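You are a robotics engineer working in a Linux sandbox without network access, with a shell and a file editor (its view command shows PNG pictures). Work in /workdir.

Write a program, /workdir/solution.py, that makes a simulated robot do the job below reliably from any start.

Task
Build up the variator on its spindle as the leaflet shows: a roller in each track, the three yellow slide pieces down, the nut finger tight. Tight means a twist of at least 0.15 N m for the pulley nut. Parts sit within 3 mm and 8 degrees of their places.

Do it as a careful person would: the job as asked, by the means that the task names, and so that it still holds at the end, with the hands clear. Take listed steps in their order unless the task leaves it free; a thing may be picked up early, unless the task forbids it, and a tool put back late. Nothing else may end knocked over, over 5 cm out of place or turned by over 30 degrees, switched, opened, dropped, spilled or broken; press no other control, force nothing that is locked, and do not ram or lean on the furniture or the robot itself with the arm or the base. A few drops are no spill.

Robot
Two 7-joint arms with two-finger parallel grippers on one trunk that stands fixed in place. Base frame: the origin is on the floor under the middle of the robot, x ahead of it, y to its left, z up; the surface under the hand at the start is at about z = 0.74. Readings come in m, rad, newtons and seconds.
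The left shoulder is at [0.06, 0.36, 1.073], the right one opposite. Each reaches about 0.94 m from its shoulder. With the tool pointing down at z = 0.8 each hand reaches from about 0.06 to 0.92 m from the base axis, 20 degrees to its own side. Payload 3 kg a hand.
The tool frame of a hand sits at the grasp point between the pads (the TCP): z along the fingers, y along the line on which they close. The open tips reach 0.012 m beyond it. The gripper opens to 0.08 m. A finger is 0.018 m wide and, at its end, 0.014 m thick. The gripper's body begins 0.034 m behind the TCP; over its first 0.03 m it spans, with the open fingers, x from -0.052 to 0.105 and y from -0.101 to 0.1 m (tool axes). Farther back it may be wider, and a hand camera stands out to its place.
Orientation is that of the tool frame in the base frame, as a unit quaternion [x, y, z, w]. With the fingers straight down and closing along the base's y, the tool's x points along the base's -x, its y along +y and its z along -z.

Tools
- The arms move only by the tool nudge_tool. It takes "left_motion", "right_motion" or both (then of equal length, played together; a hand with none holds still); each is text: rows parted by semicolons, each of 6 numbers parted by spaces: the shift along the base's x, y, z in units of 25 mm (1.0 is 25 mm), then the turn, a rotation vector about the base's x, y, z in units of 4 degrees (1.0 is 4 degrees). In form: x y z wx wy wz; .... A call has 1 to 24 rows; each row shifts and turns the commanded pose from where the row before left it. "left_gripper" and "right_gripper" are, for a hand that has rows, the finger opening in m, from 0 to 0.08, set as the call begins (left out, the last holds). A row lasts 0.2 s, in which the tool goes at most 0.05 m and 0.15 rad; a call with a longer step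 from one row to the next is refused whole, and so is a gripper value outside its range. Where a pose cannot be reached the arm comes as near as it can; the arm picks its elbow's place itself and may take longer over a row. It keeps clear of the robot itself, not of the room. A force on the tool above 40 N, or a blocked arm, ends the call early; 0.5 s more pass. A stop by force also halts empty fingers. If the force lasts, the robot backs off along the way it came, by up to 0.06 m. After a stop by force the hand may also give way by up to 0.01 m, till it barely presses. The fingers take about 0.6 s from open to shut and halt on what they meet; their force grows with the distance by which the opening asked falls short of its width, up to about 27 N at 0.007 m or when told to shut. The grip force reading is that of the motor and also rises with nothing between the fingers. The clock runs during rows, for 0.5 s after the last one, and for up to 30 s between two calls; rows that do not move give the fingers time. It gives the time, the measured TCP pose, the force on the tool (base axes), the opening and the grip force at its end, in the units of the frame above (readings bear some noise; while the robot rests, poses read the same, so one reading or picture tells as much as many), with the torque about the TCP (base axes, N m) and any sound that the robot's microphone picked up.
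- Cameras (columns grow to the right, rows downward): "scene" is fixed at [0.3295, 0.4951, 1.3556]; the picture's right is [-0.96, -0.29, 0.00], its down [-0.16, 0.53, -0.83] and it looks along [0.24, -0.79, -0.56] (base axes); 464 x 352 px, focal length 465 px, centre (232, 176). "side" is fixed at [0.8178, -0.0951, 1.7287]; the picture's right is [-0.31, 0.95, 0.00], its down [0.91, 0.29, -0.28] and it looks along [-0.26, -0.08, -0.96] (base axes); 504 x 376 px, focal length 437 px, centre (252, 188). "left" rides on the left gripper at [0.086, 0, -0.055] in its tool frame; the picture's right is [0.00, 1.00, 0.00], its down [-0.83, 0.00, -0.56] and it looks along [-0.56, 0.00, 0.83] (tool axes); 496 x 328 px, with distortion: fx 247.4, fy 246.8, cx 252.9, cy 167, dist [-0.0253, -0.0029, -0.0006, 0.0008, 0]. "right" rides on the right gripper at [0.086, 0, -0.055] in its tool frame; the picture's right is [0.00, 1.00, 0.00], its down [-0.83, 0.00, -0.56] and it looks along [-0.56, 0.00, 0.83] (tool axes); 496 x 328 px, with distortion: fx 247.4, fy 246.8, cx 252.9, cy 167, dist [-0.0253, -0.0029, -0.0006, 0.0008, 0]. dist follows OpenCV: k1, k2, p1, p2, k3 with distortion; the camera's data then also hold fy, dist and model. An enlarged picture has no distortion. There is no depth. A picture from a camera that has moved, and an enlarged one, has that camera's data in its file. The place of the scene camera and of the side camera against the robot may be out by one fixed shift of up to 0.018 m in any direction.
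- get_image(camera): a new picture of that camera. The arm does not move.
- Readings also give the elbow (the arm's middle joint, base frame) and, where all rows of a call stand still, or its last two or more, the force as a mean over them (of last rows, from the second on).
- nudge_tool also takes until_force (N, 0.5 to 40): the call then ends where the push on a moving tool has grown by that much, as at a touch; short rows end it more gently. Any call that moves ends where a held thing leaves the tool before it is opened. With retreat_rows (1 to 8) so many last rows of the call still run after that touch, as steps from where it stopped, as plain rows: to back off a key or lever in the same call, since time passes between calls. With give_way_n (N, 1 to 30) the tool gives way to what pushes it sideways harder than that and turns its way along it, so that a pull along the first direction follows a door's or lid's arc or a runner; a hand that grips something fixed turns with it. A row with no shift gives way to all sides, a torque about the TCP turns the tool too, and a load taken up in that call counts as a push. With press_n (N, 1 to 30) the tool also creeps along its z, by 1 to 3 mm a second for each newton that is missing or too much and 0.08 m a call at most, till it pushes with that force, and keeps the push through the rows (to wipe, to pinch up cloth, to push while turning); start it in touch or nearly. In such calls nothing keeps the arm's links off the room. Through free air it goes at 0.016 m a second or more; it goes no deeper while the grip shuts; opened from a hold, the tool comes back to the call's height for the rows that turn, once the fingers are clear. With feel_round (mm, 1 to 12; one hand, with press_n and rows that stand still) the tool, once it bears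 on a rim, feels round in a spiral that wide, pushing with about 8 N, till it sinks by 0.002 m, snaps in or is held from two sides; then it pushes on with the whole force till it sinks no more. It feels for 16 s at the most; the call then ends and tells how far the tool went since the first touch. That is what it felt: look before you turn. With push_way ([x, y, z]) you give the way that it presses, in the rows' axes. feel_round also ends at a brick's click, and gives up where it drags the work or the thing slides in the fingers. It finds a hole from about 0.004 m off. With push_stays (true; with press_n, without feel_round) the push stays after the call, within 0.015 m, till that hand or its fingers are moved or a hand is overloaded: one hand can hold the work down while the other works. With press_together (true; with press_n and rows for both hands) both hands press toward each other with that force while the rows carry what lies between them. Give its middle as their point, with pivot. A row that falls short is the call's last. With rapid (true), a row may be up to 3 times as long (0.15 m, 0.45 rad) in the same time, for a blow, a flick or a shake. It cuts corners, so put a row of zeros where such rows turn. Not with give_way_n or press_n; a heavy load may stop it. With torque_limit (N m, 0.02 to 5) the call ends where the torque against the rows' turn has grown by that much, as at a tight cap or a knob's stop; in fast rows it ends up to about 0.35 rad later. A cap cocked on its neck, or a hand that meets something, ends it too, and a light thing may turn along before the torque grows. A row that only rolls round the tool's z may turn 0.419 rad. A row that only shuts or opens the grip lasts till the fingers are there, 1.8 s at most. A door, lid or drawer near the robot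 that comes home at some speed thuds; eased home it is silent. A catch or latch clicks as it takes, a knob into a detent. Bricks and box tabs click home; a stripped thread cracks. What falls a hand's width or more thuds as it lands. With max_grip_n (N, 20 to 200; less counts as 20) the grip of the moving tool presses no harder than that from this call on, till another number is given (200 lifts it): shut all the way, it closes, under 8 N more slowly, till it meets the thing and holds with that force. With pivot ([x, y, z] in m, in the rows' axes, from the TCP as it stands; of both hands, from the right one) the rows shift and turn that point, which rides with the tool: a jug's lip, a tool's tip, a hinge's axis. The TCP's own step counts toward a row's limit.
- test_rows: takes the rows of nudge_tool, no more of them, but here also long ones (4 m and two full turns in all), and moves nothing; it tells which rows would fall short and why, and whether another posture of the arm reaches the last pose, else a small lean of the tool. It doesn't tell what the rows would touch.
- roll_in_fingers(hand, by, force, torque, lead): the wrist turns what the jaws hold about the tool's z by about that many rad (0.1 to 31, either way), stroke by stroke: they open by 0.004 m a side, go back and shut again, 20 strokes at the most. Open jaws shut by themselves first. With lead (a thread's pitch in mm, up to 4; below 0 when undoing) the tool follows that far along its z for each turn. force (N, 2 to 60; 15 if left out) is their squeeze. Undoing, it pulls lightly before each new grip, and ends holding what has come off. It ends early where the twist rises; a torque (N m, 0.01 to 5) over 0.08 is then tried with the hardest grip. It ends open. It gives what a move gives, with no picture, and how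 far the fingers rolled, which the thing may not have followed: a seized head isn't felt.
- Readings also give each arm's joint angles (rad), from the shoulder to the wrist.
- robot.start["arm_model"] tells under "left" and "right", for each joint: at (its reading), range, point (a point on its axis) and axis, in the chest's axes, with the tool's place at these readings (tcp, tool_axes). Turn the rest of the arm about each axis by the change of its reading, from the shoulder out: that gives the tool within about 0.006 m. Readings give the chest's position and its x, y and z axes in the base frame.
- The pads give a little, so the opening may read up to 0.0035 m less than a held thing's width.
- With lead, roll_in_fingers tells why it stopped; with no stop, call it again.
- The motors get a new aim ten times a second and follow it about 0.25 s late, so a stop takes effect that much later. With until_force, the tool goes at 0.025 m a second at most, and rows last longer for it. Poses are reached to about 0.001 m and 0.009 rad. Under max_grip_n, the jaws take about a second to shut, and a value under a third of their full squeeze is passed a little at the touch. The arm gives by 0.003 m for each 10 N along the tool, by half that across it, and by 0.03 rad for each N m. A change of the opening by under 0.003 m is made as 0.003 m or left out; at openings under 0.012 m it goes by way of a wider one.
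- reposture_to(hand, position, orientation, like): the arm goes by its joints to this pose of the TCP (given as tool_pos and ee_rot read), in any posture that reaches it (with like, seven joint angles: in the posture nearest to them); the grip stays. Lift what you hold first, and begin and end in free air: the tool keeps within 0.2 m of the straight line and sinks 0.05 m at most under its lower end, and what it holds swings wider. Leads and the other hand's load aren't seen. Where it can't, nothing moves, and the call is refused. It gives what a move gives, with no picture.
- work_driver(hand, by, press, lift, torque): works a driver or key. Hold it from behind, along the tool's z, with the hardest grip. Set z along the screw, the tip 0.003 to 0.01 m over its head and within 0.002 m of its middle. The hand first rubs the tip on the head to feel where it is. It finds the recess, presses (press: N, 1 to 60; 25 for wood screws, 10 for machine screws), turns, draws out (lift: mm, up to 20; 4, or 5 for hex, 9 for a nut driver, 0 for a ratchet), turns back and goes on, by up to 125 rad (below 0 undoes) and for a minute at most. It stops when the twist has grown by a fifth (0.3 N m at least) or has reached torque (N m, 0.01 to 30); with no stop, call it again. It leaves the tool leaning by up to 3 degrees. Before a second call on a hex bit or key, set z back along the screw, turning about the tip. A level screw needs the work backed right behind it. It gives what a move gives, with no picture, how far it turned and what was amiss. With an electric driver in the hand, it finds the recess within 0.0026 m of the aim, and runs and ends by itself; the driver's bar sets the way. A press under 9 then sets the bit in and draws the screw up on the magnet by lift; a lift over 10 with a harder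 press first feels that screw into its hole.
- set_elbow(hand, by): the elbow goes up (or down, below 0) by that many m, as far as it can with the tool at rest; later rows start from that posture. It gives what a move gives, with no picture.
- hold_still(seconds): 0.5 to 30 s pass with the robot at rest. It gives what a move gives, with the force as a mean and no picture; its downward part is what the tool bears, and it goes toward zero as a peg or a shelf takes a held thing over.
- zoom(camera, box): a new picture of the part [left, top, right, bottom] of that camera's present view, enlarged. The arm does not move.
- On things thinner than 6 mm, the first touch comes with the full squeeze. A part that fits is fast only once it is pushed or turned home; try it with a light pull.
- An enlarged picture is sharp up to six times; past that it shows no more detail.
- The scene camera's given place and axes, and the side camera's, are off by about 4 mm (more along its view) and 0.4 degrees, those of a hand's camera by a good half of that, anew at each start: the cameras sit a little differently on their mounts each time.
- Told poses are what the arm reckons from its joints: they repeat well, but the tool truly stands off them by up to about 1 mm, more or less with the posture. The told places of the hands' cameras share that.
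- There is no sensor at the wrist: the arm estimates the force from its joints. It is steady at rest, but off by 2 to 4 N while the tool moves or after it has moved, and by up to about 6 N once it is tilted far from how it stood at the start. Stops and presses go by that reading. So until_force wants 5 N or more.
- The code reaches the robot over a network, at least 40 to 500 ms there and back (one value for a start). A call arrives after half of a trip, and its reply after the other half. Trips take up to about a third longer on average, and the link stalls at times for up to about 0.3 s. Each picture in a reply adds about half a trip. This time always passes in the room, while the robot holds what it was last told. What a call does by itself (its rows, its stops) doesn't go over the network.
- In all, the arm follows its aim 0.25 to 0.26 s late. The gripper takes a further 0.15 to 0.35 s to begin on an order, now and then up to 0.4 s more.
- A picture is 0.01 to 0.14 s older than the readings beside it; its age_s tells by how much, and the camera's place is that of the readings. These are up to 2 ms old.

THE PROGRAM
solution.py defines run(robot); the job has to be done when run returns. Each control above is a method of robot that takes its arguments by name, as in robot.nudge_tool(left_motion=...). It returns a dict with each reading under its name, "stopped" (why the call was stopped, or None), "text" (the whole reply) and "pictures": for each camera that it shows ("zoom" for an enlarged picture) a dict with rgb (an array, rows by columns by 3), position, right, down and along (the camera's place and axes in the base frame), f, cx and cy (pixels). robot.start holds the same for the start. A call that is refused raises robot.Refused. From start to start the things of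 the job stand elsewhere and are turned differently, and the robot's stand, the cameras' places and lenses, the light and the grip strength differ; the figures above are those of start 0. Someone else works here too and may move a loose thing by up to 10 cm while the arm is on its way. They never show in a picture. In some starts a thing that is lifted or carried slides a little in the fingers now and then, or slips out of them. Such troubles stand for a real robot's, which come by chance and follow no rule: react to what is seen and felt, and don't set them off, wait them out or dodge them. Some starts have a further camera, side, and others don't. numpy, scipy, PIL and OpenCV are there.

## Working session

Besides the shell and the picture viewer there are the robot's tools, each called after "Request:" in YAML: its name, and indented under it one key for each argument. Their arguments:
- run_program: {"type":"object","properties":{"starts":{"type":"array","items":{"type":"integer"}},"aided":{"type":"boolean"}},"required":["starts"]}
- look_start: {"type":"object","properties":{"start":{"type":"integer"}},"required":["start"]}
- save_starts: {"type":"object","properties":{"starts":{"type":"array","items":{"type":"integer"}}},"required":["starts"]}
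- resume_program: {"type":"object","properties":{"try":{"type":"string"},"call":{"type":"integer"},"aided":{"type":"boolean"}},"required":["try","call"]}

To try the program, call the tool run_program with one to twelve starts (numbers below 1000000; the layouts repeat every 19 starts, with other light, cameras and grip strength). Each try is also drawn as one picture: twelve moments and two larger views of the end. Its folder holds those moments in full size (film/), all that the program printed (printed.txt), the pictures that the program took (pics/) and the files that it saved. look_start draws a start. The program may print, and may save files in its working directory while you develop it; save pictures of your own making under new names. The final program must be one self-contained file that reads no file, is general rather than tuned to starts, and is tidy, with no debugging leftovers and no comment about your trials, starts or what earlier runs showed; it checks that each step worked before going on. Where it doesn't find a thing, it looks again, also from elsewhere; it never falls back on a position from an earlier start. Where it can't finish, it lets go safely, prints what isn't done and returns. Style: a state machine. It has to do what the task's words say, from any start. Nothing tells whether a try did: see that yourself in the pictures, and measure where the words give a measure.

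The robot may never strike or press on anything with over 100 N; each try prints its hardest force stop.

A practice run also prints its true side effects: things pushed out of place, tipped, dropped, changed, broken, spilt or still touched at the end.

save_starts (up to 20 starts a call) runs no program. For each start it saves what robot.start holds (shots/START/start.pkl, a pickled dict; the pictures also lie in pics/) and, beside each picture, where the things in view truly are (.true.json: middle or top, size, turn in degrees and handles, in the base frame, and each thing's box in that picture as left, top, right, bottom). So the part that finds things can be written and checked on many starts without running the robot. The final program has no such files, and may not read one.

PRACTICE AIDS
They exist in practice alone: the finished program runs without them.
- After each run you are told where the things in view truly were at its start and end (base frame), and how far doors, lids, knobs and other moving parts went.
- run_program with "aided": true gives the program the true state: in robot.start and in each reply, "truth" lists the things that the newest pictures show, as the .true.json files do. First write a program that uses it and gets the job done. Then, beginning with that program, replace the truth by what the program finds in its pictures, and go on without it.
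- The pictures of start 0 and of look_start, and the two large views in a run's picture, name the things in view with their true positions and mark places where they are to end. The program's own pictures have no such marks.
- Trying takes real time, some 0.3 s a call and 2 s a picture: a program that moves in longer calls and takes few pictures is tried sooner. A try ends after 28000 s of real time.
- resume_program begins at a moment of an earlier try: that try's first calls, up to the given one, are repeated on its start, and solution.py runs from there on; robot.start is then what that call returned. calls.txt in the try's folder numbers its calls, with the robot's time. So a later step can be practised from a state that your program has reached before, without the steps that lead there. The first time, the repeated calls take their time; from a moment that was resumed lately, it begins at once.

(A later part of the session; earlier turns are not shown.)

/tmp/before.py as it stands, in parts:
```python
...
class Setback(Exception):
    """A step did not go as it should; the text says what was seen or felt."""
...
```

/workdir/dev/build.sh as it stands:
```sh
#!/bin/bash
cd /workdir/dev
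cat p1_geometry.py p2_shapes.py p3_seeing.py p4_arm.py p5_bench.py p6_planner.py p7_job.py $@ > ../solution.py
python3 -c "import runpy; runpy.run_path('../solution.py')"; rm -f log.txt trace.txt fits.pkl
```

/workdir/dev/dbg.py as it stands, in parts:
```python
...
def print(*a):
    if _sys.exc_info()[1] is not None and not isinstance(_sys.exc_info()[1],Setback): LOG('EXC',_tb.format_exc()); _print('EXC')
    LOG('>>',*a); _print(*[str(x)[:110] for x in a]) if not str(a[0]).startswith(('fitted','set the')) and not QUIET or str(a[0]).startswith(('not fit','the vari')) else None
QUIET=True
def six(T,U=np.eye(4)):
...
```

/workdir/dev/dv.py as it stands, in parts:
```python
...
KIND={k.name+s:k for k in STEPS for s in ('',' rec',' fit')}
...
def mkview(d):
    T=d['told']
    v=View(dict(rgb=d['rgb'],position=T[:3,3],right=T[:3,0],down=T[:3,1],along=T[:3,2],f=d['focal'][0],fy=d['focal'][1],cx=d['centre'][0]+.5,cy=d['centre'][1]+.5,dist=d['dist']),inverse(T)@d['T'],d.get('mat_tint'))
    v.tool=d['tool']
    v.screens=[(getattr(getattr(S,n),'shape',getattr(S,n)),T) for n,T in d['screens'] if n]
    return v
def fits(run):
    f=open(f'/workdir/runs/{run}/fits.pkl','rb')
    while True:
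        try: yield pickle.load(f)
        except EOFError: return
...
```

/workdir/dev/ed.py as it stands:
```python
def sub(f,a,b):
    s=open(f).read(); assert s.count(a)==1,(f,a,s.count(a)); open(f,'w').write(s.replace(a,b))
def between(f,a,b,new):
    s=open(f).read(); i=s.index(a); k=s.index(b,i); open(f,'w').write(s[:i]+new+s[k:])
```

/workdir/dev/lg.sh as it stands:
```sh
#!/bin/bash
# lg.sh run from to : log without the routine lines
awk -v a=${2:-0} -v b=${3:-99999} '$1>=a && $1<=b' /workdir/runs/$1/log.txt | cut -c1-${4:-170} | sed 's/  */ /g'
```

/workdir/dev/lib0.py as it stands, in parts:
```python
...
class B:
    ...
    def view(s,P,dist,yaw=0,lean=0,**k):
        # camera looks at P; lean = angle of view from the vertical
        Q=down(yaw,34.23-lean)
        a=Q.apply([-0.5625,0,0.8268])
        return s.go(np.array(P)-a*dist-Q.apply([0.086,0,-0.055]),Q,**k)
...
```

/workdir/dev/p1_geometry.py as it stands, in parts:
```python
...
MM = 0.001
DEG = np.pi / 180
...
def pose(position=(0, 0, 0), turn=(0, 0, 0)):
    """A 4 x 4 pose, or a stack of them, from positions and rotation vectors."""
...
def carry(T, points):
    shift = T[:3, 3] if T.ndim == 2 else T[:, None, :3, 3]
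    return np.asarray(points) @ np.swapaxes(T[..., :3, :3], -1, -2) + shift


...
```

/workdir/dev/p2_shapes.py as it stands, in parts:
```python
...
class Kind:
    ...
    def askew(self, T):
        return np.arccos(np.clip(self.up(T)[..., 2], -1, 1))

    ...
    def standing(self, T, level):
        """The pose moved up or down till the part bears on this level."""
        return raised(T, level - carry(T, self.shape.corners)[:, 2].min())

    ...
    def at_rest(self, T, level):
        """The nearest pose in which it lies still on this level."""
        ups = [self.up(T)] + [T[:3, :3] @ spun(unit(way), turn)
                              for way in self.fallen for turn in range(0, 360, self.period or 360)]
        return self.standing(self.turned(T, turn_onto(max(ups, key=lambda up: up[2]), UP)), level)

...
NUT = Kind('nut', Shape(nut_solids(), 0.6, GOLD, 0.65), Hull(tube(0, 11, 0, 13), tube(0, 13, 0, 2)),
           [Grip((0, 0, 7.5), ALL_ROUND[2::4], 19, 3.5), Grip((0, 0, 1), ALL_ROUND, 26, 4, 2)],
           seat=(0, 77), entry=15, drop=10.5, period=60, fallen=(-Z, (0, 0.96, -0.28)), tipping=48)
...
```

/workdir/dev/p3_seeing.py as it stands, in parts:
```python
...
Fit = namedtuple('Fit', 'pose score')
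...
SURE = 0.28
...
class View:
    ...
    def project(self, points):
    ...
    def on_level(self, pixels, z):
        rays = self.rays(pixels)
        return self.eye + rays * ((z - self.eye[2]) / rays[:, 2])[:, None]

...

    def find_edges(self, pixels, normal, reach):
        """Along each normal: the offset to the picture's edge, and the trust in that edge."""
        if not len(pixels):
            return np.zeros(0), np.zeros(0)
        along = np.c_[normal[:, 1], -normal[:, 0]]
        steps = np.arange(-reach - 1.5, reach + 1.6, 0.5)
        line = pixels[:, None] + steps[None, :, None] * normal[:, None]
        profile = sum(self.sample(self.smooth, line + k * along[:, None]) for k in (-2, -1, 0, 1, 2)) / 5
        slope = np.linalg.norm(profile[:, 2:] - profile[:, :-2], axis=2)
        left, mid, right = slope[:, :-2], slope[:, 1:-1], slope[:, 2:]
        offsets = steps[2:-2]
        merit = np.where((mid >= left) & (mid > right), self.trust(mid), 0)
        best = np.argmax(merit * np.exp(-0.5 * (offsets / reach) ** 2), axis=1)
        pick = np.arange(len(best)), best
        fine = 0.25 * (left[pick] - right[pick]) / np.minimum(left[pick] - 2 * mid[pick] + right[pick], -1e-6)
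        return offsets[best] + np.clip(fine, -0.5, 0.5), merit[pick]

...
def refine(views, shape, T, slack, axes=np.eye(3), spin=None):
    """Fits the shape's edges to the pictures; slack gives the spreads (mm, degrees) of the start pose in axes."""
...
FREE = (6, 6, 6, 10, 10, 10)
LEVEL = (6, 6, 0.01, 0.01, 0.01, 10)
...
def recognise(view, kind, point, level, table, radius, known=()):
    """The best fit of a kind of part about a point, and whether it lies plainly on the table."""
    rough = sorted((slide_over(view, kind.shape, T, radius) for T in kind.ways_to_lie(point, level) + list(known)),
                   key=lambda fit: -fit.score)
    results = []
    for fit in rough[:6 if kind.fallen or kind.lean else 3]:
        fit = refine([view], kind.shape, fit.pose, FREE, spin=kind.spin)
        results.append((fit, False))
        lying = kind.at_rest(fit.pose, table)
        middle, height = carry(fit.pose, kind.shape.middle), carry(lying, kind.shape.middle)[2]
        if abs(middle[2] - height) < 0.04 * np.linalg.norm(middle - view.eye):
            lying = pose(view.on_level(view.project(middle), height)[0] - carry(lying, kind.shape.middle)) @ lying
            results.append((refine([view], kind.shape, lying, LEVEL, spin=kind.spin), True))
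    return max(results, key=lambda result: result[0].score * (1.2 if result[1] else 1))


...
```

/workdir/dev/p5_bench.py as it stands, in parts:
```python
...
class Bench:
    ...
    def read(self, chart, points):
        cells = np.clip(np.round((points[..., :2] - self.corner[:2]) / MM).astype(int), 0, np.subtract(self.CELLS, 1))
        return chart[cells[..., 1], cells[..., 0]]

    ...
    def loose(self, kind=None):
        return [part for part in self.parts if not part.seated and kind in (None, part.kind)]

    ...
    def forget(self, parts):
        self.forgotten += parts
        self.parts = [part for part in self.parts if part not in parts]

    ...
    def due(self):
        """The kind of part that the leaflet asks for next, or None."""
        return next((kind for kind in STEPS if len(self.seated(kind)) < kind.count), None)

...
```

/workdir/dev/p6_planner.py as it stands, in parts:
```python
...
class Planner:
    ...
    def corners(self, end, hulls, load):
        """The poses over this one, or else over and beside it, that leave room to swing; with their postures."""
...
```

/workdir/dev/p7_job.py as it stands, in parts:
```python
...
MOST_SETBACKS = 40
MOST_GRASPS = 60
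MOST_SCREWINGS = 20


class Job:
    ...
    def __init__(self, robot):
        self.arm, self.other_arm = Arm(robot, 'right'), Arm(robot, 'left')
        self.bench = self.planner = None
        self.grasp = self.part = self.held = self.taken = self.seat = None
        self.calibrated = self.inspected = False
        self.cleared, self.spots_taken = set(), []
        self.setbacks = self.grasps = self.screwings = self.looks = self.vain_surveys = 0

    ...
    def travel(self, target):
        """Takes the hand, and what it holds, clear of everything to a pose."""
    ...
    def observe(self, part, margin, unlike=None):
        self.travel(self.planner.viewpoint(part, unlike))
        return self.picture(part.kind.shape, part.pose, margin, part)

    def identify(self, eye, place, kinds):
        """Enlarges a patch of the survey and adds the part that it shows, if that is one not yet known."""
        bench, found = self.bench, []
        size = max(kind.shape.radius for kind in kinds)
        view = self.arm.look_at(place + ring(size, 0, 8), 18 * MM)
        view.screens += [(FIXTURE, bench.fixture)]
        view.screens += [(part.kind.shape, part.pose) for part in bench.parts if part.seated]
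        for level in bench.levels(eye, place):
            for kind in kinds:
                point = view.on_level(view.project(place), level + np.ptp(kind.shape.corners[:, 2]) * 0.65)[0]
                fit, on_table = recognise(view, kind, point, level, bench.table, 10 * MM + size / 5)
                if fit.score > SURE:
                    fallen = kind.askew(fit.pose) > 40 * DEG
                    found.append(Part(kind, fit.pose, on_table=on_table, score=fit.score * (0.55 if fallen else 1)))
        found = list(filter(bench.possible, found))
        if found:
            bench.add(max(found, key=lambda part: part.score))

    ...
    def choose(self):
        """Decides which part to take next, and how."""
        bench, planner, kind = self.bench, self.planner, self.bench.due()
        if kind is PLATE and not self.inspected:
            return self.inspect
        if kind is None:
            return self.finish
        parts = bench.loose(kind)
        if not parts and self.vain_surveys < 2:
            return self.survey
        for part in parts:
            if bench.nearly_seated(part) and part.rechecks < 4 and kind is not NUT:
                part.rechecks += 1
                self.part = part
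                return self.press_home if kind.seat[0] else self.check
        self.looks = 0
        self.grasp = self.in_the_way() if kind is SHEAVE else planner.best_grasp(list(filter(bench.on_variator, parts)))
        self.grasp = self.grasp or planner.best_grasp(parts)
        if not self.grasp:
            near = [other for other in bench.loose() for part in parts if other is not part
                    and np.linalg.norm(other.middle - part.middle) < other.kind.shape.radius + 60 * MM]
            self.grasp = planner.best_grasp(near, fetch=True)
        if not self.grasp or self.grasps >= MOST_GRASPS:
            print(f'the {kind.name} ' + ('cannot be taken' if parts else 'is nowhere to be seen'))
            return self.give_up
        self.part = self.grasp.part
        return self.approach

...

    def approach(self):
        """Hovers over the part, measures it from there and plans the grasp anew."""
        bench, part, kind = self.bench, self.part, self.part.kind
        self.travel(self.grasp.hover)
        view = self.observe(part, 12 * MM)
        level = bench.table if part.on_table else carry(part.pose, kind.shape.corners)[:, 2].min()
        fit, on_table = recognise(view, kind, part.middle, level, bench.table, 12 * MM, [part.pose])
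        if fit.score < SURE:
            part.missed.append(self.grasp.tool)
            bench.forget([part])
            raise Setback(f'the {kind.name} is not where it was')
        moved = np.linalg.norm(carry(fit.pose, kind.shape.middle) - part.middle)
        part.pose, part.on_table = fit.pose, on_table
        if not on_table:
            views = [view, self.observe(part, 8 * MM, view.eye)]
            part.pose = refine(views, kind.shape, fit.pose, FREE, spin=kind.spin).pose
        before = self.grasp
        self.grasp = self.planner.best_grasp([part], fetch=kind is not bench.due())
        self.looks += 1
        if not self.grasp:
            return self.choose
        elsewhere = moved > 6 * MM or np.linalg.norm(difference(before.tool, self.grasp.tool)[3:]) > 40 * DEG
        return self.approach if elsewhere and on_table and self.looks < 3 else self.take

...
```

```bash
cd /workdir/dev; ./lg.sh 041_start50 130 175 200; cat > /tmp/edit4.py <<'EOF'
from ed import *
between('p3_seeing.py', "    results = []\n    for fit in rough[:6", "    return max(results, key", '''    tries = rough[:6 if kind.fallen or kind.lean else 3]
    if all(kind.askew(fit.pose) > 40 * DEG for fit in tries):
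        tries.append(next(fit for fit in rough if kind.askew(fit.pose) < 40 * DEG))
    results = []
    for fit in tries:
        fit = refine([view], kind.shape, fit.pose, FREE, spin=kind.spin)
        middle = carry(fit.pose, kind.shape.middle)
        distance, lying = np.linalg.norm(middle - view.eye), kind.at_rest(fit.pose, table)
        if table - carry(fit.pose, kind.shape.corners)[:, 2].min() > 0.025 * distance:
            fit = Fit(view.lined_up(kind.shape, kind.standing(fit.pose, table), middle), 0.7 * fit.score)
        results.append((fit, False))
        if abs(middle[2] - carry(lying, kind.shape.middle)[2]) < 0.04 * distance:
            lying = view.lined_up(kind.shape, lying, middle)
            results.append((refine([view], kind.shape, lying, LEVEL, spin=kind.spin), True))
''')
sub('p3_seeing.py', "    def find_edges(self", '''    def lined_up(self, shape, T, point):
        """T shifted on its level till the middle of the shape is in line with a point."""
        middle = carry(T, shape.middle)
        return pose(self.on_level(self.project(point), middle[2])[0] - middle) @ T

    def find_edges(self''')
EOF
PYTHONPATH=.:$PYTHONPATH python3 /tmp/edit4.py; cat > /tmp/a4.py <<'EOF'
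from dv import *
n=0
for r in sorted(glob.glob('/workdir/runs/0[34]*/fits.pkl')):
    run=r.split('/')[-2]
    if run=='040_start22': continue
    for t,name,T,score,ok,d in fits(run):
        if name.endswith('rec') and score>0.38:
            k=KIND[name]; low=carry(T,k.shape.corners)[:,2].min(); dist=np.linalg.norm(d['T'][:3,3]-T[:3,3])
            if (0.7402-low)/dist>0.022 or (k is NUT and k.askew(T)>1):
                v=mkview(d); m=carry(T,k.shape.middle)
                if m[2]>0.77: continue
                p=v.on_level(v.project(m),0.7402+np.ptp(k.shape.corners[:,2])*.65)[0]
                f,on=recognise(v,k,p,0.7402,0.7402,10*MM+k.shape.radius/5)
                print(run,round(t),k.name,round(score,2),round(k.askew(T)/DEG),(m*1000).round(),'->',round(f.score,2),round(k.askew(f.pose)/DEG),(carry(f.pose,k.shape.middle)*1000).round(),on)
EOF
PYTHONPATH=.:$PYTHONPATH python3 /tmp/a4.py
```

```text
 131 40 let go at [-0.4 -0.6 -3.4 0.1 0. -0. ]
 131 40 sits boss True 0.77 [-0.5 -0.1 -0.2 0.1 0.2]
 131 40 >> fitted the boss
 131 41 choose approach ('nut', 120, 'fetch', [557.0, -303.0, 753.0], 'yaw', -46, 'lean', 30)
 137 41 looks nut 0.72 False
 140 42 approach take [ 556.6 -302.4 741.9 -66.6 164.4 -5. ] False ('nut', 123, 'fetch', [554.0, -301.0, 753.0], 'yaw', 149, 'lean', 10)
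 152 42 in hand True 0.52 [ 0.1 -0.1 -0.8 -0.4 -5.5 -1.3]
 154 42 taken 23.8
 156 42 in hand True 0.47 [-0.3 -0.3 -1.3 0.2 -6.2 0.6]
 165 43 let go at [-0.7 0.4 -2. -1.8 -3.9 0.1]
 165 43 >> set the nut aside
 165 43 choose approach ('sliding sheave', 1, 'direct', [688.0, -357.0, 776.0], 'yaw', 163, 'lean', 0)
 166 50 looks sliding sheave 0.66 True
 166 50 approach take [ 689.6 -357.5 739.6 0. 0. 28.2] True ('sliding sheave', 0, 'direct', [690.0, -357.0, 776.0], 'yaw', 163, 'lean', 0)
032_start13 32 slide piece 0.39 93 [ 360. -150.  740.] -> 0.4 92 [ 360. -150.  740.] False
032_start16 32 washer 0.42 33 [ 428. -186.  741.] -> 0.42 34 [ 428. -186.  741.] False
032_start18 32 washer 0.47 32 [ 559. -221.  728.] -> 0.35 28 [ 555. -223.  753.] False
035_start0 36 washer 0.47 41 [ 538. -160.  738.] -> 0.33 41 [ 537. -163.  751.] False
035_start1 347 nut 0.43 106 [ 735. -275.  751.] -> 0.33 106 [ 738. -282.  751.] True
035_start4 166 nut 0.56 169 [ 628. -316.  740.] -> 0.7 0 [ 628. -316.  747.] True
035_start5 678 nut 0.6 106 [ 696. -206.  751.] -> 0.61 106 [ 695. -203.  751.] True
035_start7 70 washer 0.44 31 [ 373. -302.  721.] -> 0.31 31 [ 377. -304.  749.] False
035_start7 768 nut 0.51 106 [ 654. -283.  751.] -> 0.48 106 [ 653. -280.  751.] True
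035_start7 830 nut 0.55 106 [ 654. -283.  751.] -> 0.52 106 [ 653. -279.  751.] True
035_start7 890 nut 0.52 106 [ 654. -283.  751.] -> 0.51 106 [ 654. -283.  751.] True
035_start7 953 nut 0.52 106 [ 653. -279.  751.] -> 0.48 106 [ 654. -284.  751.] True
039_start1 282 nut 0.52 108 [ 743. -283.  733.] -> 0.3 106 [ 738. -282.  751.] True
039_start1 510 nut 0.45 111 [ 741. -283.  736.] -> 0.31 106 [ 738. -282.  751.] True
039_start1 538 nut 0.4 106 [ 631. -276.  751.] -> 0.38 106 [ 632. -284.  751.] True
039_start1 652 nut 0.38 106 [ 699. -294.  751.] -> 0.45 103 [ 695. -295.  757.] False
039_start1 951 nut 0.59 106 [ 749. -309.  751.] -> 0.59 106 [ 749. -309.  751.] True
039_start1 956 nut 0.58 106 [ 749. -309.  751.] -> 0.58 106 [ 749. -309.  751.] True
039_start1 982 nut 0.62 106 [ 748. -307.  751.] -> 0.68 106 [ 748. -307.  751.] True
039_start1 1011 nut 0.66 106 [ 705. -385.  752.] -> 0.62 106 [ 706. -386.  751.] True
039_start10 34 nut 0.38 107 [ 549. -229.  737.] -> 0.29 106 [ 541. -228.  751.] True
039_start10 34 washer 0.49 33 [ 298. -267.  725.] -> 0.34 33 [ 299. -264.  741.] False
039_start10 609 nut 0.43 180 [ 544. -224.  747.] -> 0.47 180 [ 545. -222.  747.] True
039_start10 655 nut 0.46 180 [ 545. -221.  747.] -> 0.43 106 [ 537. -227.  751.] True
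039_start10 786 nut 0.4 171 [ 544. -224.  746.] -> 0.47 180 [ 545. -222.  747.] True
039_start10 853 nut 0.48 180 [ 545. -222.  747.] -> 0.48 180 [ 545. -222.  747.] True
039_start10 919 nut 0.47 180 [ 545. -222.  747.] -> 0.32 106 [ 544. -227.  751.] True
039_start10 988 nut 0.42 180 [ 544. -224.  747.] -> 0.47 180 [ 545. -222.  747.] True
039_start10 1058 nut 0.48 180 [ 545. -222.  747.] -> 0.52 98 [ 537. -228.  751.] False
039_start10 1128 nut 0.48 180 [ 545. -222.  747.] -> 0.48 180 [ 545. -222.  747.] True
039_start10 1204 nut 0.47 180 [ 545. -221.  747.] -> 0.47 180 [ 544. -222.  747.] True
039_start4 341 nut 0.63 175 [ 629. -315.  736.] -> 0.69 0 [ 629. -315.  747.] True
039_start5 42 nut 0.39 112 [642. -80. 752.] -> 0.32 106 [643. -87. 751.] True
039_start5 304 nut 0.43 113 [642. -79. 751.] -> 0.37 105 [649. -82. 742.] False
039_start5 561 nut 0.43 113 [641. -79. 751.] -> 0.39 113 [642. -80. 751.] False
039_start5 660 nut 0.42 113 [642. -78. 749.] -> 0.42 113 [641. -79. 750.] False
039_start5 723 nut 0.44 113 [641. -79. 752.] -> 0.32 106 [644. -80. 751.] True
039_start7 406 nut 0.39 106 [ 654. -282.  751.] -> 0.46 106 [ 654. -284.  751.] True
039_start7 432 nut 0.38 105 [ 671. -212.  739.] -> 0.28 106 [ 662. -209.  751.] True
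039_start7 495 nut 0.42 106 [ 654. -282.  751.] -> 0.6 111 [ 652. -283.  754.] False
039_start7 599 nut 0.38 99 [ 663. -216.  758.] -> 0.4 98 [ 662. -217.  759.] False
039_start7 683 nut 0.39 106 [ 654. -284.  751.] -> 0.45 0 [ 655. -278.  747.] True
039_start7 818 nut 0.61 115 [ 657. -281.  744.] -> 0.48 0 [ 655. -278.  747.] True
039_start7 952 nut 0.41 106 [ 654. -276.  751.] -> 0.45 0 [ 655. -278.  747.] True
039_start7 998 nut 0.43 106 [ 654. -282.  751.] -> 0.48 0 [ 655. -278.  747.] True
039_start7 1059 nut 0.39 99 [ 669. -274.  736.] -> 0.37 97 [ 660. -279.  757.] False
039_start7 1189 nut 0.42 106 [ 654. -282.  751.] -> 0.45 0 [ 655. -278.  747.] True
039_start7 1237 nut 0.38 99 [ 663. -217.  759.] -> 0.33 106 [ 667. -216.  751.] True
039_start7 1258 nut 0.39 106 [ 654. -276.  751.] -> 0.45 0 [ 655. -278.  747.] True
039_start7 1304 nut 0.39 98 [ 663. -216.  757.] -> 0.32 106 [ 666. -215.  751.] True
039_start7 1370 nut 0.4 98 [ 663. -217.  759.] -> 0.37 102 [ 670. -212.  745.] False
039_start7 1388 nut 0.4 106 [ 654. -282.  751.] -> 0.42 0 [ 655. -279.  747.] True
040_start19 32 washer 0.44 43 [ 538. -162.  737.] -> 0.32 31 [ 538. -159.  745.] False
040_start25 37 washer 0.39 32 [ 334. -255.  732.] -> 0.34 35 [ 333. -258.  742.] False
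040_start32 60 roller 0.39 3 [ 586. -104.  740.] -> 0.38 3 [ 586. -104.  740.] False
040_start33 466 nut 0.39 99 [ 664. -140.  739.] -> 0.28 106 [ 657. -146.  751.] True
040_start35 32 roller 0.63 0 [ 428. -114.  741.] -> 0.63 0 [ 428. -114.  741.] False
040_start35 32 washer 0.41 30 [ 425. -184.  734.] -> 0.38 30 [ 424. -184.  746.] False
040_start37 40 washer 0.44 34 [ 558. -220.  732.] -> 0.33 29 [ 553. -222.  754.] False
041_start38 45 washer 0.45 42 [ 538. -161.  739.] -> 0.37 40 [ 538. -161.  741.] False
041_start42 36 roller 0.6 2 [ 349. -308.  740.] -> 0.6 2 [ 349. -308.  741.] False
041_start42 127 roller 0.58 2 [ 348. -309.  740.] -> 0.47 0 [ 350. -309.  749.] True
041_start43 42 nut 0.4 112 [643. -80. 750.] -> 0.3 106 [642. -80. 751.] True
041_start43 305 nut 0.43 114 [643. -77. 743.] -> 0.4 113 [640. -80. 751.] False
041_start45 447 nut 0.53 106 [ 654. -283.  751.] -> 0.51 106 [ 654. -283.  751.] True
041_start45 680 nut 0.45 180 [ 522. -217.  746.] -> 0.45 180 [ 522. -217.  747.] True
041_start45 705 nut 0.73 180 [ 523. -219.  746.] -> 0.79 180 [ 523. -219.  747.] True
041_start45 736 nut 0.73 106 [ 463. -191.  752.] -> 0.67 106 [ 464. -190.  751.] True
041_start45 754 nut 0.66 180 [ 454. -183.  746.] -> 0.67 180 [ 454. -183.  747.] True
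041_start45 781 nut 0.75 180 [ 455. -185.  748.] -> 0.75 180 [ 455. -185.  748.] False
041_start46 40 roller 0.58 3 [ 488. -368.  741.] -> 0.58 3 [ 488. -368.  741.] False
041_start46 81 nut 0.39 103 [ 800. -237.  751.] -> 0.38 103 [ 801. -237.  751.] False
041_start48 44 nut 0.39 108 [ 546. -230.  741.] -> 0.39 109 [ 546. -230.  742.] False
041_start48 44 washer 0.53 32 [ 297. -267.  722.] -> 0.37 32 [ 299. -264.  749.] False
041_start50 35 nut 0.63 173 [ 557. -303.  735.] -> 0.67 0 [ 556. -303.  747.] True
041_start50 137 nut 0.72 177 [ 557. -303.  735.] -> 0.67 0 [ 557. -302.  747.] True
041_start51 623 washer 0.71 66 [ 574. -221.  738.] -> 0.54 0 [ 571. -221.  742.] True
043_start57 38 washer 0.48 41 [ 539. -161.  735.] -> 0.37 32 [ 540. -162.  742.] False
043_start57 357 nut 0.78 176 [ 492. -245.  735.] -> 0.72 0 [ 492. -245.  747.] True
043_start57 586 nut 0.77 176 [ 492. -246.  735.] -> 0.73 0 [ 492. -246.  747.] True
```

```bash
cd /workdir/dev; cat > /tmp/edit5.py <<'EOF'
from ed import *
f='p7_job.py'
between(f, "    def approach(self):", "        before = self.grasp\n", '''    def look_again(self):
        """Measures the parts that are due from elsewhere, as there seems to be no grasp for them."""
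        self.second_looks += 1
        for part in self.bench.loose(self.bench.due()):
            self.measure(part, (self.arm.tool @ self.arm.mount)[:3, 3])
        return self.choose

    def approach(self):
        """Hovers over the part, measures it from there and plans the grasp anew."""
        bench, part, kind = self.bench, self.part, self.part.kind
        part.missed.append(self.grasp.tool)
        self.travel(self.grasp.hover)
        moved = self.measure(part)
        part.missed.pop()
''')
sub(f, "return self.approach if elsewhere and on_table and", "return self.approach if elsewhere and part.on_table and")
sub(f, "    def identify(self, eye", '''    def measure(self, part, unlike=None):
        """Finds the pose of a loose part anew; tells how far it lies from where it was thought to be."""
        bench, kind = self.bench, part.kind
        view = self.observe(part, 12 * MM, unlike)
        level = bench.table if part.on_table else carry(part.pose, kind.shape.corners)[:, 2].min()
        fit, on_table = recognise(view, kind, part.middle, level, bench.table, 12 * MM, [part.pose])
        if fit.score < SURE:
            bench.forget([part])
            raise Setback(f'the {kind.name} is not where it was')
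        moved = np.linalg.norm(carry(fit.pose, kind.shape.middle) - part.middle)
        part.pose, part.on_table = fit.pose, on_table
        if not on_table:
            views = [view, self.observe(part, 8 * MM, view.eye)]
            part.pose = refine(views, kind.shape, fit.pose, FREE, spin=kind.spin).pose
        return moved

    def identify(self, eye''')
sub(f, """        if not self.grasp or self.grasps >= MOST_GRASPS:
""", """        if not self.grasp and parts and self.second_looks < MOST_SECOND_LOOKS:
            return self.look_again
        if not self.grasp or self.grasps >= MOST_GRASPS:
""")
sub(f, "MOST_GRASPS = 60\n", "MOST_GRASPS = 60\nMOST_SECOND_LOOKS = 4\n")
sub(f, "self.looks = self.vain_surveys = 0", "self.looks = self.second_looks = self.vain_surveys = 0")
EOF
PYTHONPATH=.:$PYTHONPATH python3 /tmp/edit5.py; sed -n '/def approach/,/def take/p' p7_job.py
cat > /workdir/solution.py <<'EOF'
import numpy as np
def show(tag,r): print(tag,np.round(np.array(r['right_tool_pos'])*1000,1),r['right_force'],round(r['right_finger_gap']*1000,1),r['right_gripper_force'],(r['stopped'] or '')[:90],r.get('stops so far'))
def run(robot):
    show('start',robot.start)
    Z='0 0 0 0 0 0'
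    for k in range(6):
        show('shut',robot.nudge_tool(right_motion=Z,right_gripper=0))
        show('open',robot.nudge_tool(right_motion=Z,right_gripper=0.038))
EOF
```

```text
    def approach(self):
        """Hovers over the part, measures it from there and plans the grasp anew."""
        bench, part, kind = self.bench, self.part, self.part.kind
        part.missed.append(self.grasp.tool)
        self.travel(self.grasp.hover)
        moved = self.measure(part)
        part.missed.pop()
        before = self.grasp
        self.grasp = self.planner.best_grasp([part], fetch=kind is not bench.due())
        self.looks += 1
        if not self.grasp:
            return self.choose
        elsewhere = moved > 6 * MM or np.linalg.norm(difference(before.tool, self.grasp.tool)[3:]) > 40 * DEG
        return self.approach if elsewhere and part.on_table and self.looks < 3 else self.take

    def take(self):
```

Request:
resume_program:
  try: "043_start58"
  call: 388

```text
start 58: the program ran to its end; ended at 599 s after 12 calls; force stops 0; side effects: none; picture: runs/044_start58/film.png
truly, at the start (base frame, m): pulley boss middle [0.56, -0.129, 0.755], turned 164.0 degrees; sliding sheave middle [0.736, -0.396, 0.76], turned 99.0 degrees; roller weight middle [0.549, -0.3, 0.749], turned 146.0 degrees; roller weight middle [0.856, -0.445, 0.749], turned 58.0 degrees; roller weight middle [0.865, -0.221, 0.749], turned 33.0 degrees; roller weight middle [0.619, -0.183, 0.749], turned -141.0 degrees; roller weight middle [0.55, -0.224, 0.749], turned 158.0 degrees; roller weight middle [0.834, -0.173, 0.749], turned 100.0 degrees; ramp plate middle [0.551, -0.407, 0.757], turned -122.0 degrees; slide piece middle [0.616, -0.297, 0.748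], turned 12.0 degrees; slide piece middle [0.738, -0.29, 0.748], turned -52.0 degrees; slide piece middle [0.603, -0.218, 0.748], turned 167.0 degrees; pulley washer middle [0.765, -0.155, 0.741], turned -71.0 degrees; pulley nut middle [0.854, -0.321, 0.747], turned -42.0 degrees; steel plate middle [0.54, 0.067, 0.751], turned -90.0 degrees; release bearing middle [0.54, 0.177, 0.745], turned -90.0 degrees
truly, at the end (base frame, m): pulley boss middle [0.683, -0.235, 0.785], turned 119.0 degrees; sliding sheave middle [0.683, -0.235, 0.79], turned 151.0 degrees; roller weight middle [0.684, -0.263, 0.79], turned 91.0 degrees; roller weight middle [0.658, -0.221, 0.79], turned 149.0 degrees; roller weight middle [0.707, -0.22, 0.79], turned 31.0 degrees; roller weight middle [0.659, -0.25, 0.79], turned -149.0 degrees; roller weight middle [0.708, -0.249, 0.79], turned 151.0 degrees; roller weight middle [0.683, -0.207, 0.79], turned -89.0 degrees; ramp plate middle [0.683, -0.235, 0.807], turned -89.0 degrees; slide piece middle [0.704, -0.196, 0.804], turned 61.0 degrees; slide piece middle [0.706, -0.272, 0.804], turned -58.0 degrees; slide piece middle [0.639, -0.235, 0.804], turned -179.0 degrees; pulley washer middle [0.765, -0.155, 0.741], turned -71.0 degrees; pulley nut middle [0.854, -0.321, 0.747], turned -42.0 degrees; steel plate middle [0.79, 0.067, 0.751], turned -90.0 degrees; steel plate middle [0.665, 0.067, 0.751], turned -90.0 degrees
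start [ 765.4 -156.8  752.1] [-1.2, -1.4, 4.7] 37.8 0.7  None
shut [ 765.4 -156.7  752.2] [-2.0, -1.7, 5.4] 27.0 21.1  None
open [ 765.6 -156.9  752.2] [0.3, -1.0, 4.1] 37.5 0.0  None
shut [ 765.4 -157.   752.1] [-0.8, -0.6, 4.5] 27.0 20.9  None
open [ 766.5 -157.2  752.4] [0.5, -0.3, 5.1] 37.5 0.1  None
shut [ 765.5 -156.6  752.2] [-1.0, -1.3, 5.7] 27.0 21.4  None
open [ 765.3 -156.7  752.2] [-1.4, -0.4, 1.1] 38.1 0.1  None
shut [ 765.3 -156.7  752.2] [-1.3, -0.3, 1.2] 27.0 21.0  None
open [ 765.3 -156.7  752.2] [-1.3, -0.4, 1.1] 38.1 0.1  None
shut [ 765.3 -156.7  752.2] [-1.3, -0.3, 1.1] 27.0 20.6  None
open [ 765.3 -156.7  752.2] [-1.3, -0.3, 1.0] 38.1 0.1  None
shut [ 765.3 -156.7  752.2] [-1.2, -0.2, 1.2] 27.0 20.7  None
open [ 765.3 -156.7  752.2] [-1.4, -0.4, 1.2] 38.1 0.0  None
```

```bash
cd /workdir/dev; for x in "035_start1 229" "035_start5 773"; do set -- $x; ./lg.sh $1 $(($2-14)) $(($2)) 150 | tail -4; awk -v a=$(($2-8)) -v b=$(($2+1)) '$1>=a && $1<=b' ../runs/$1/trace.txt | cut -c1-150 | sed 's/  */ /g' | tail -3; done; cat > /tmp/a5.py <<'EOF'
import glob,re,numpy as np,collections
C=collections.Counter()
for f in sorted(glob.glob('/workdir/runs/0[34]*/trace.txt')):
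    L=open(f).read().split('\n')
    for a,b in zip(L,L[1:]):
        if "['until_force']" in a and "['right_gripper']" in b:
            ga,gb=[float(re.search(r'gap ([\d.]+)',x).group(1)) for x in (a,b)]
            if gb<ga-2:
                d=[float(x) for x in re.search(r'aim-tool \[(.*?)\]',a).group(1).split()]
                kind='touch' if 'stopped' in a or 'asked' in a else 'pressing' if d[2]<-1.2 else 'free'
                C[(round(gb/3)*3,kind,'STOP' if 'passed its' in b else 'ok')]+=1
for k in sorted(C): print(k,C[k])
EOF
python3 /tmp/a5.py
```

```text
 220 67 approach take [ 618.8 -233.9 749.1 -0. -0. 96.4] True ('roller', 98, 'fetch', [614.0, -233.0, 760.0], 'yaw', -8, 'lean', 0)
 227 67 in hand True 0.4 [-0.1 -0.5 -0.2 -0. -0. 0.1]
 229 67 STOP nudge_tool stopped in row 1 (right hand): the force on the tool passed its limit at 40 N (the readings are from after the stop); th
 229 67 taken 16.9
 227.2 r nudge tool [ 613.9 -232.9 760.1] yaw -7 aim-tool [-0.1 -0.3 -0. 0.1 0.1 -0.1] F [1.4 0.3 0.8] gap 25.9 q [0.24, 0.61, -0.02, 2.11, 0.02, 
 228.7 r nudge tool [ 614. -232.7 760.2] yaw -7 aim-tool [0. 0. 0. 0. 0. 0.] F [ 0.8 -0.1 0.7] gap 16.9 q [0.24, 0.61, -0.02, 2.11, 0.02, 0.42, 0.3
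 229.5 r nudge tool [ 613.1 -233. 761.2] yaw -7 aim-tool [-0.1 0.3 -0.3 0. 0. 0. ] F [0.6 0.1 0.8] gap 16.9 q [0.24, 0.61, -0.02, 2.12, 0.02, 
 759 132 approach take [ 702.9 -201.6 740.1 0. -0. 43.5] True ('slide piece', 83, 'fetch', [710.0, -204.0, 761.0], 'yaw', 162, 'lean', 15
 771 132 in hand True 0.72 [-0.4 -0.2 -0.5 -0.5 -0. -0.4]
 773 132 STOP nudge_tool stopped in row 1 (right hand): the force on the tool passed its limit at 40 N (the readings are from after the stop); th
 773 132 taken 12.4
 766.7 r nudge tool [ 724.8 -208.2 820.7] yaw 161 aim-tool [ 0.1 -0.7 0.1 -0.2 0.1 0.2] F [-1.2 0.4 -1.3] gap 23.2 q [0.18, 0.85, 0.02, 1.4, 0.13
 771.1 r nudge tool [ 709.4 -204.1 760.8] yaw 161 aim-tool [ 0.3 0.3 0.1 -0.2 0.1 0.2] F [-0.6 -0.7 -0.6] gap 23.2 q [0.18, 0.92, 0.03, 1.45, 0.1
 773.1 r nudge tool [ 709.5 -204.1 761.3] yaw 162 aim-tool [0. 0. 0. 0. 0. 0.] F [-0.7 0.2 0.2] gap 12.4 q [0.18, 0.92, 0.03, 1.45, 0.13, 1.0, -2.7
(0, 'free', 'ok') 25
(12, 'free', 'STOP') 1
(12, 'free', 'ok') 322
(12, 'pressing', 'ok') 2
(15, 'free', 'ok') 135
(15, 'touch', 'ok') 1
(18, 'free', 'STOP') 1
(18, 'free', 'ok') 85
(21, 'free', 'ok') 61
(21, 'touch', 'ok') 1
(24, 'free', 'ok') 5
(24, 'pressing', 'ok') 1
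(27, 'free', 'ok') 12
(27, 'pressing', 'STOP') 1
(27, 'pressing', 'ok') 31
(27, 'touch', 'ok') 9
(30, 'free', 'ok') 93
(33, 'free', 'STOP') 1
(33, 'free', 'ok') 4
(33, 'touch', 'ok') 1
```

```bash
cd /workdir/dev; sed -i 's/^QUIET=True/QUIET=True/' dbg.py; ./build.sh dbg.py; PYTHONPATH=.:$PYTHONPATH timeout 500 python3 c2.py 2>&1 | tail -3 | cut -c1-200
```

```text
nut [-0.0, -0.0, -1.0] plate F103/35 put45:100 F103/15 put45:46 D2/0 t7
nut [0.0, 1.0, -0.3] mat F99/35 put25:46 D2/0 t1
nut [0.0, 1.0, -0.3] plate NOGRASP t1
```

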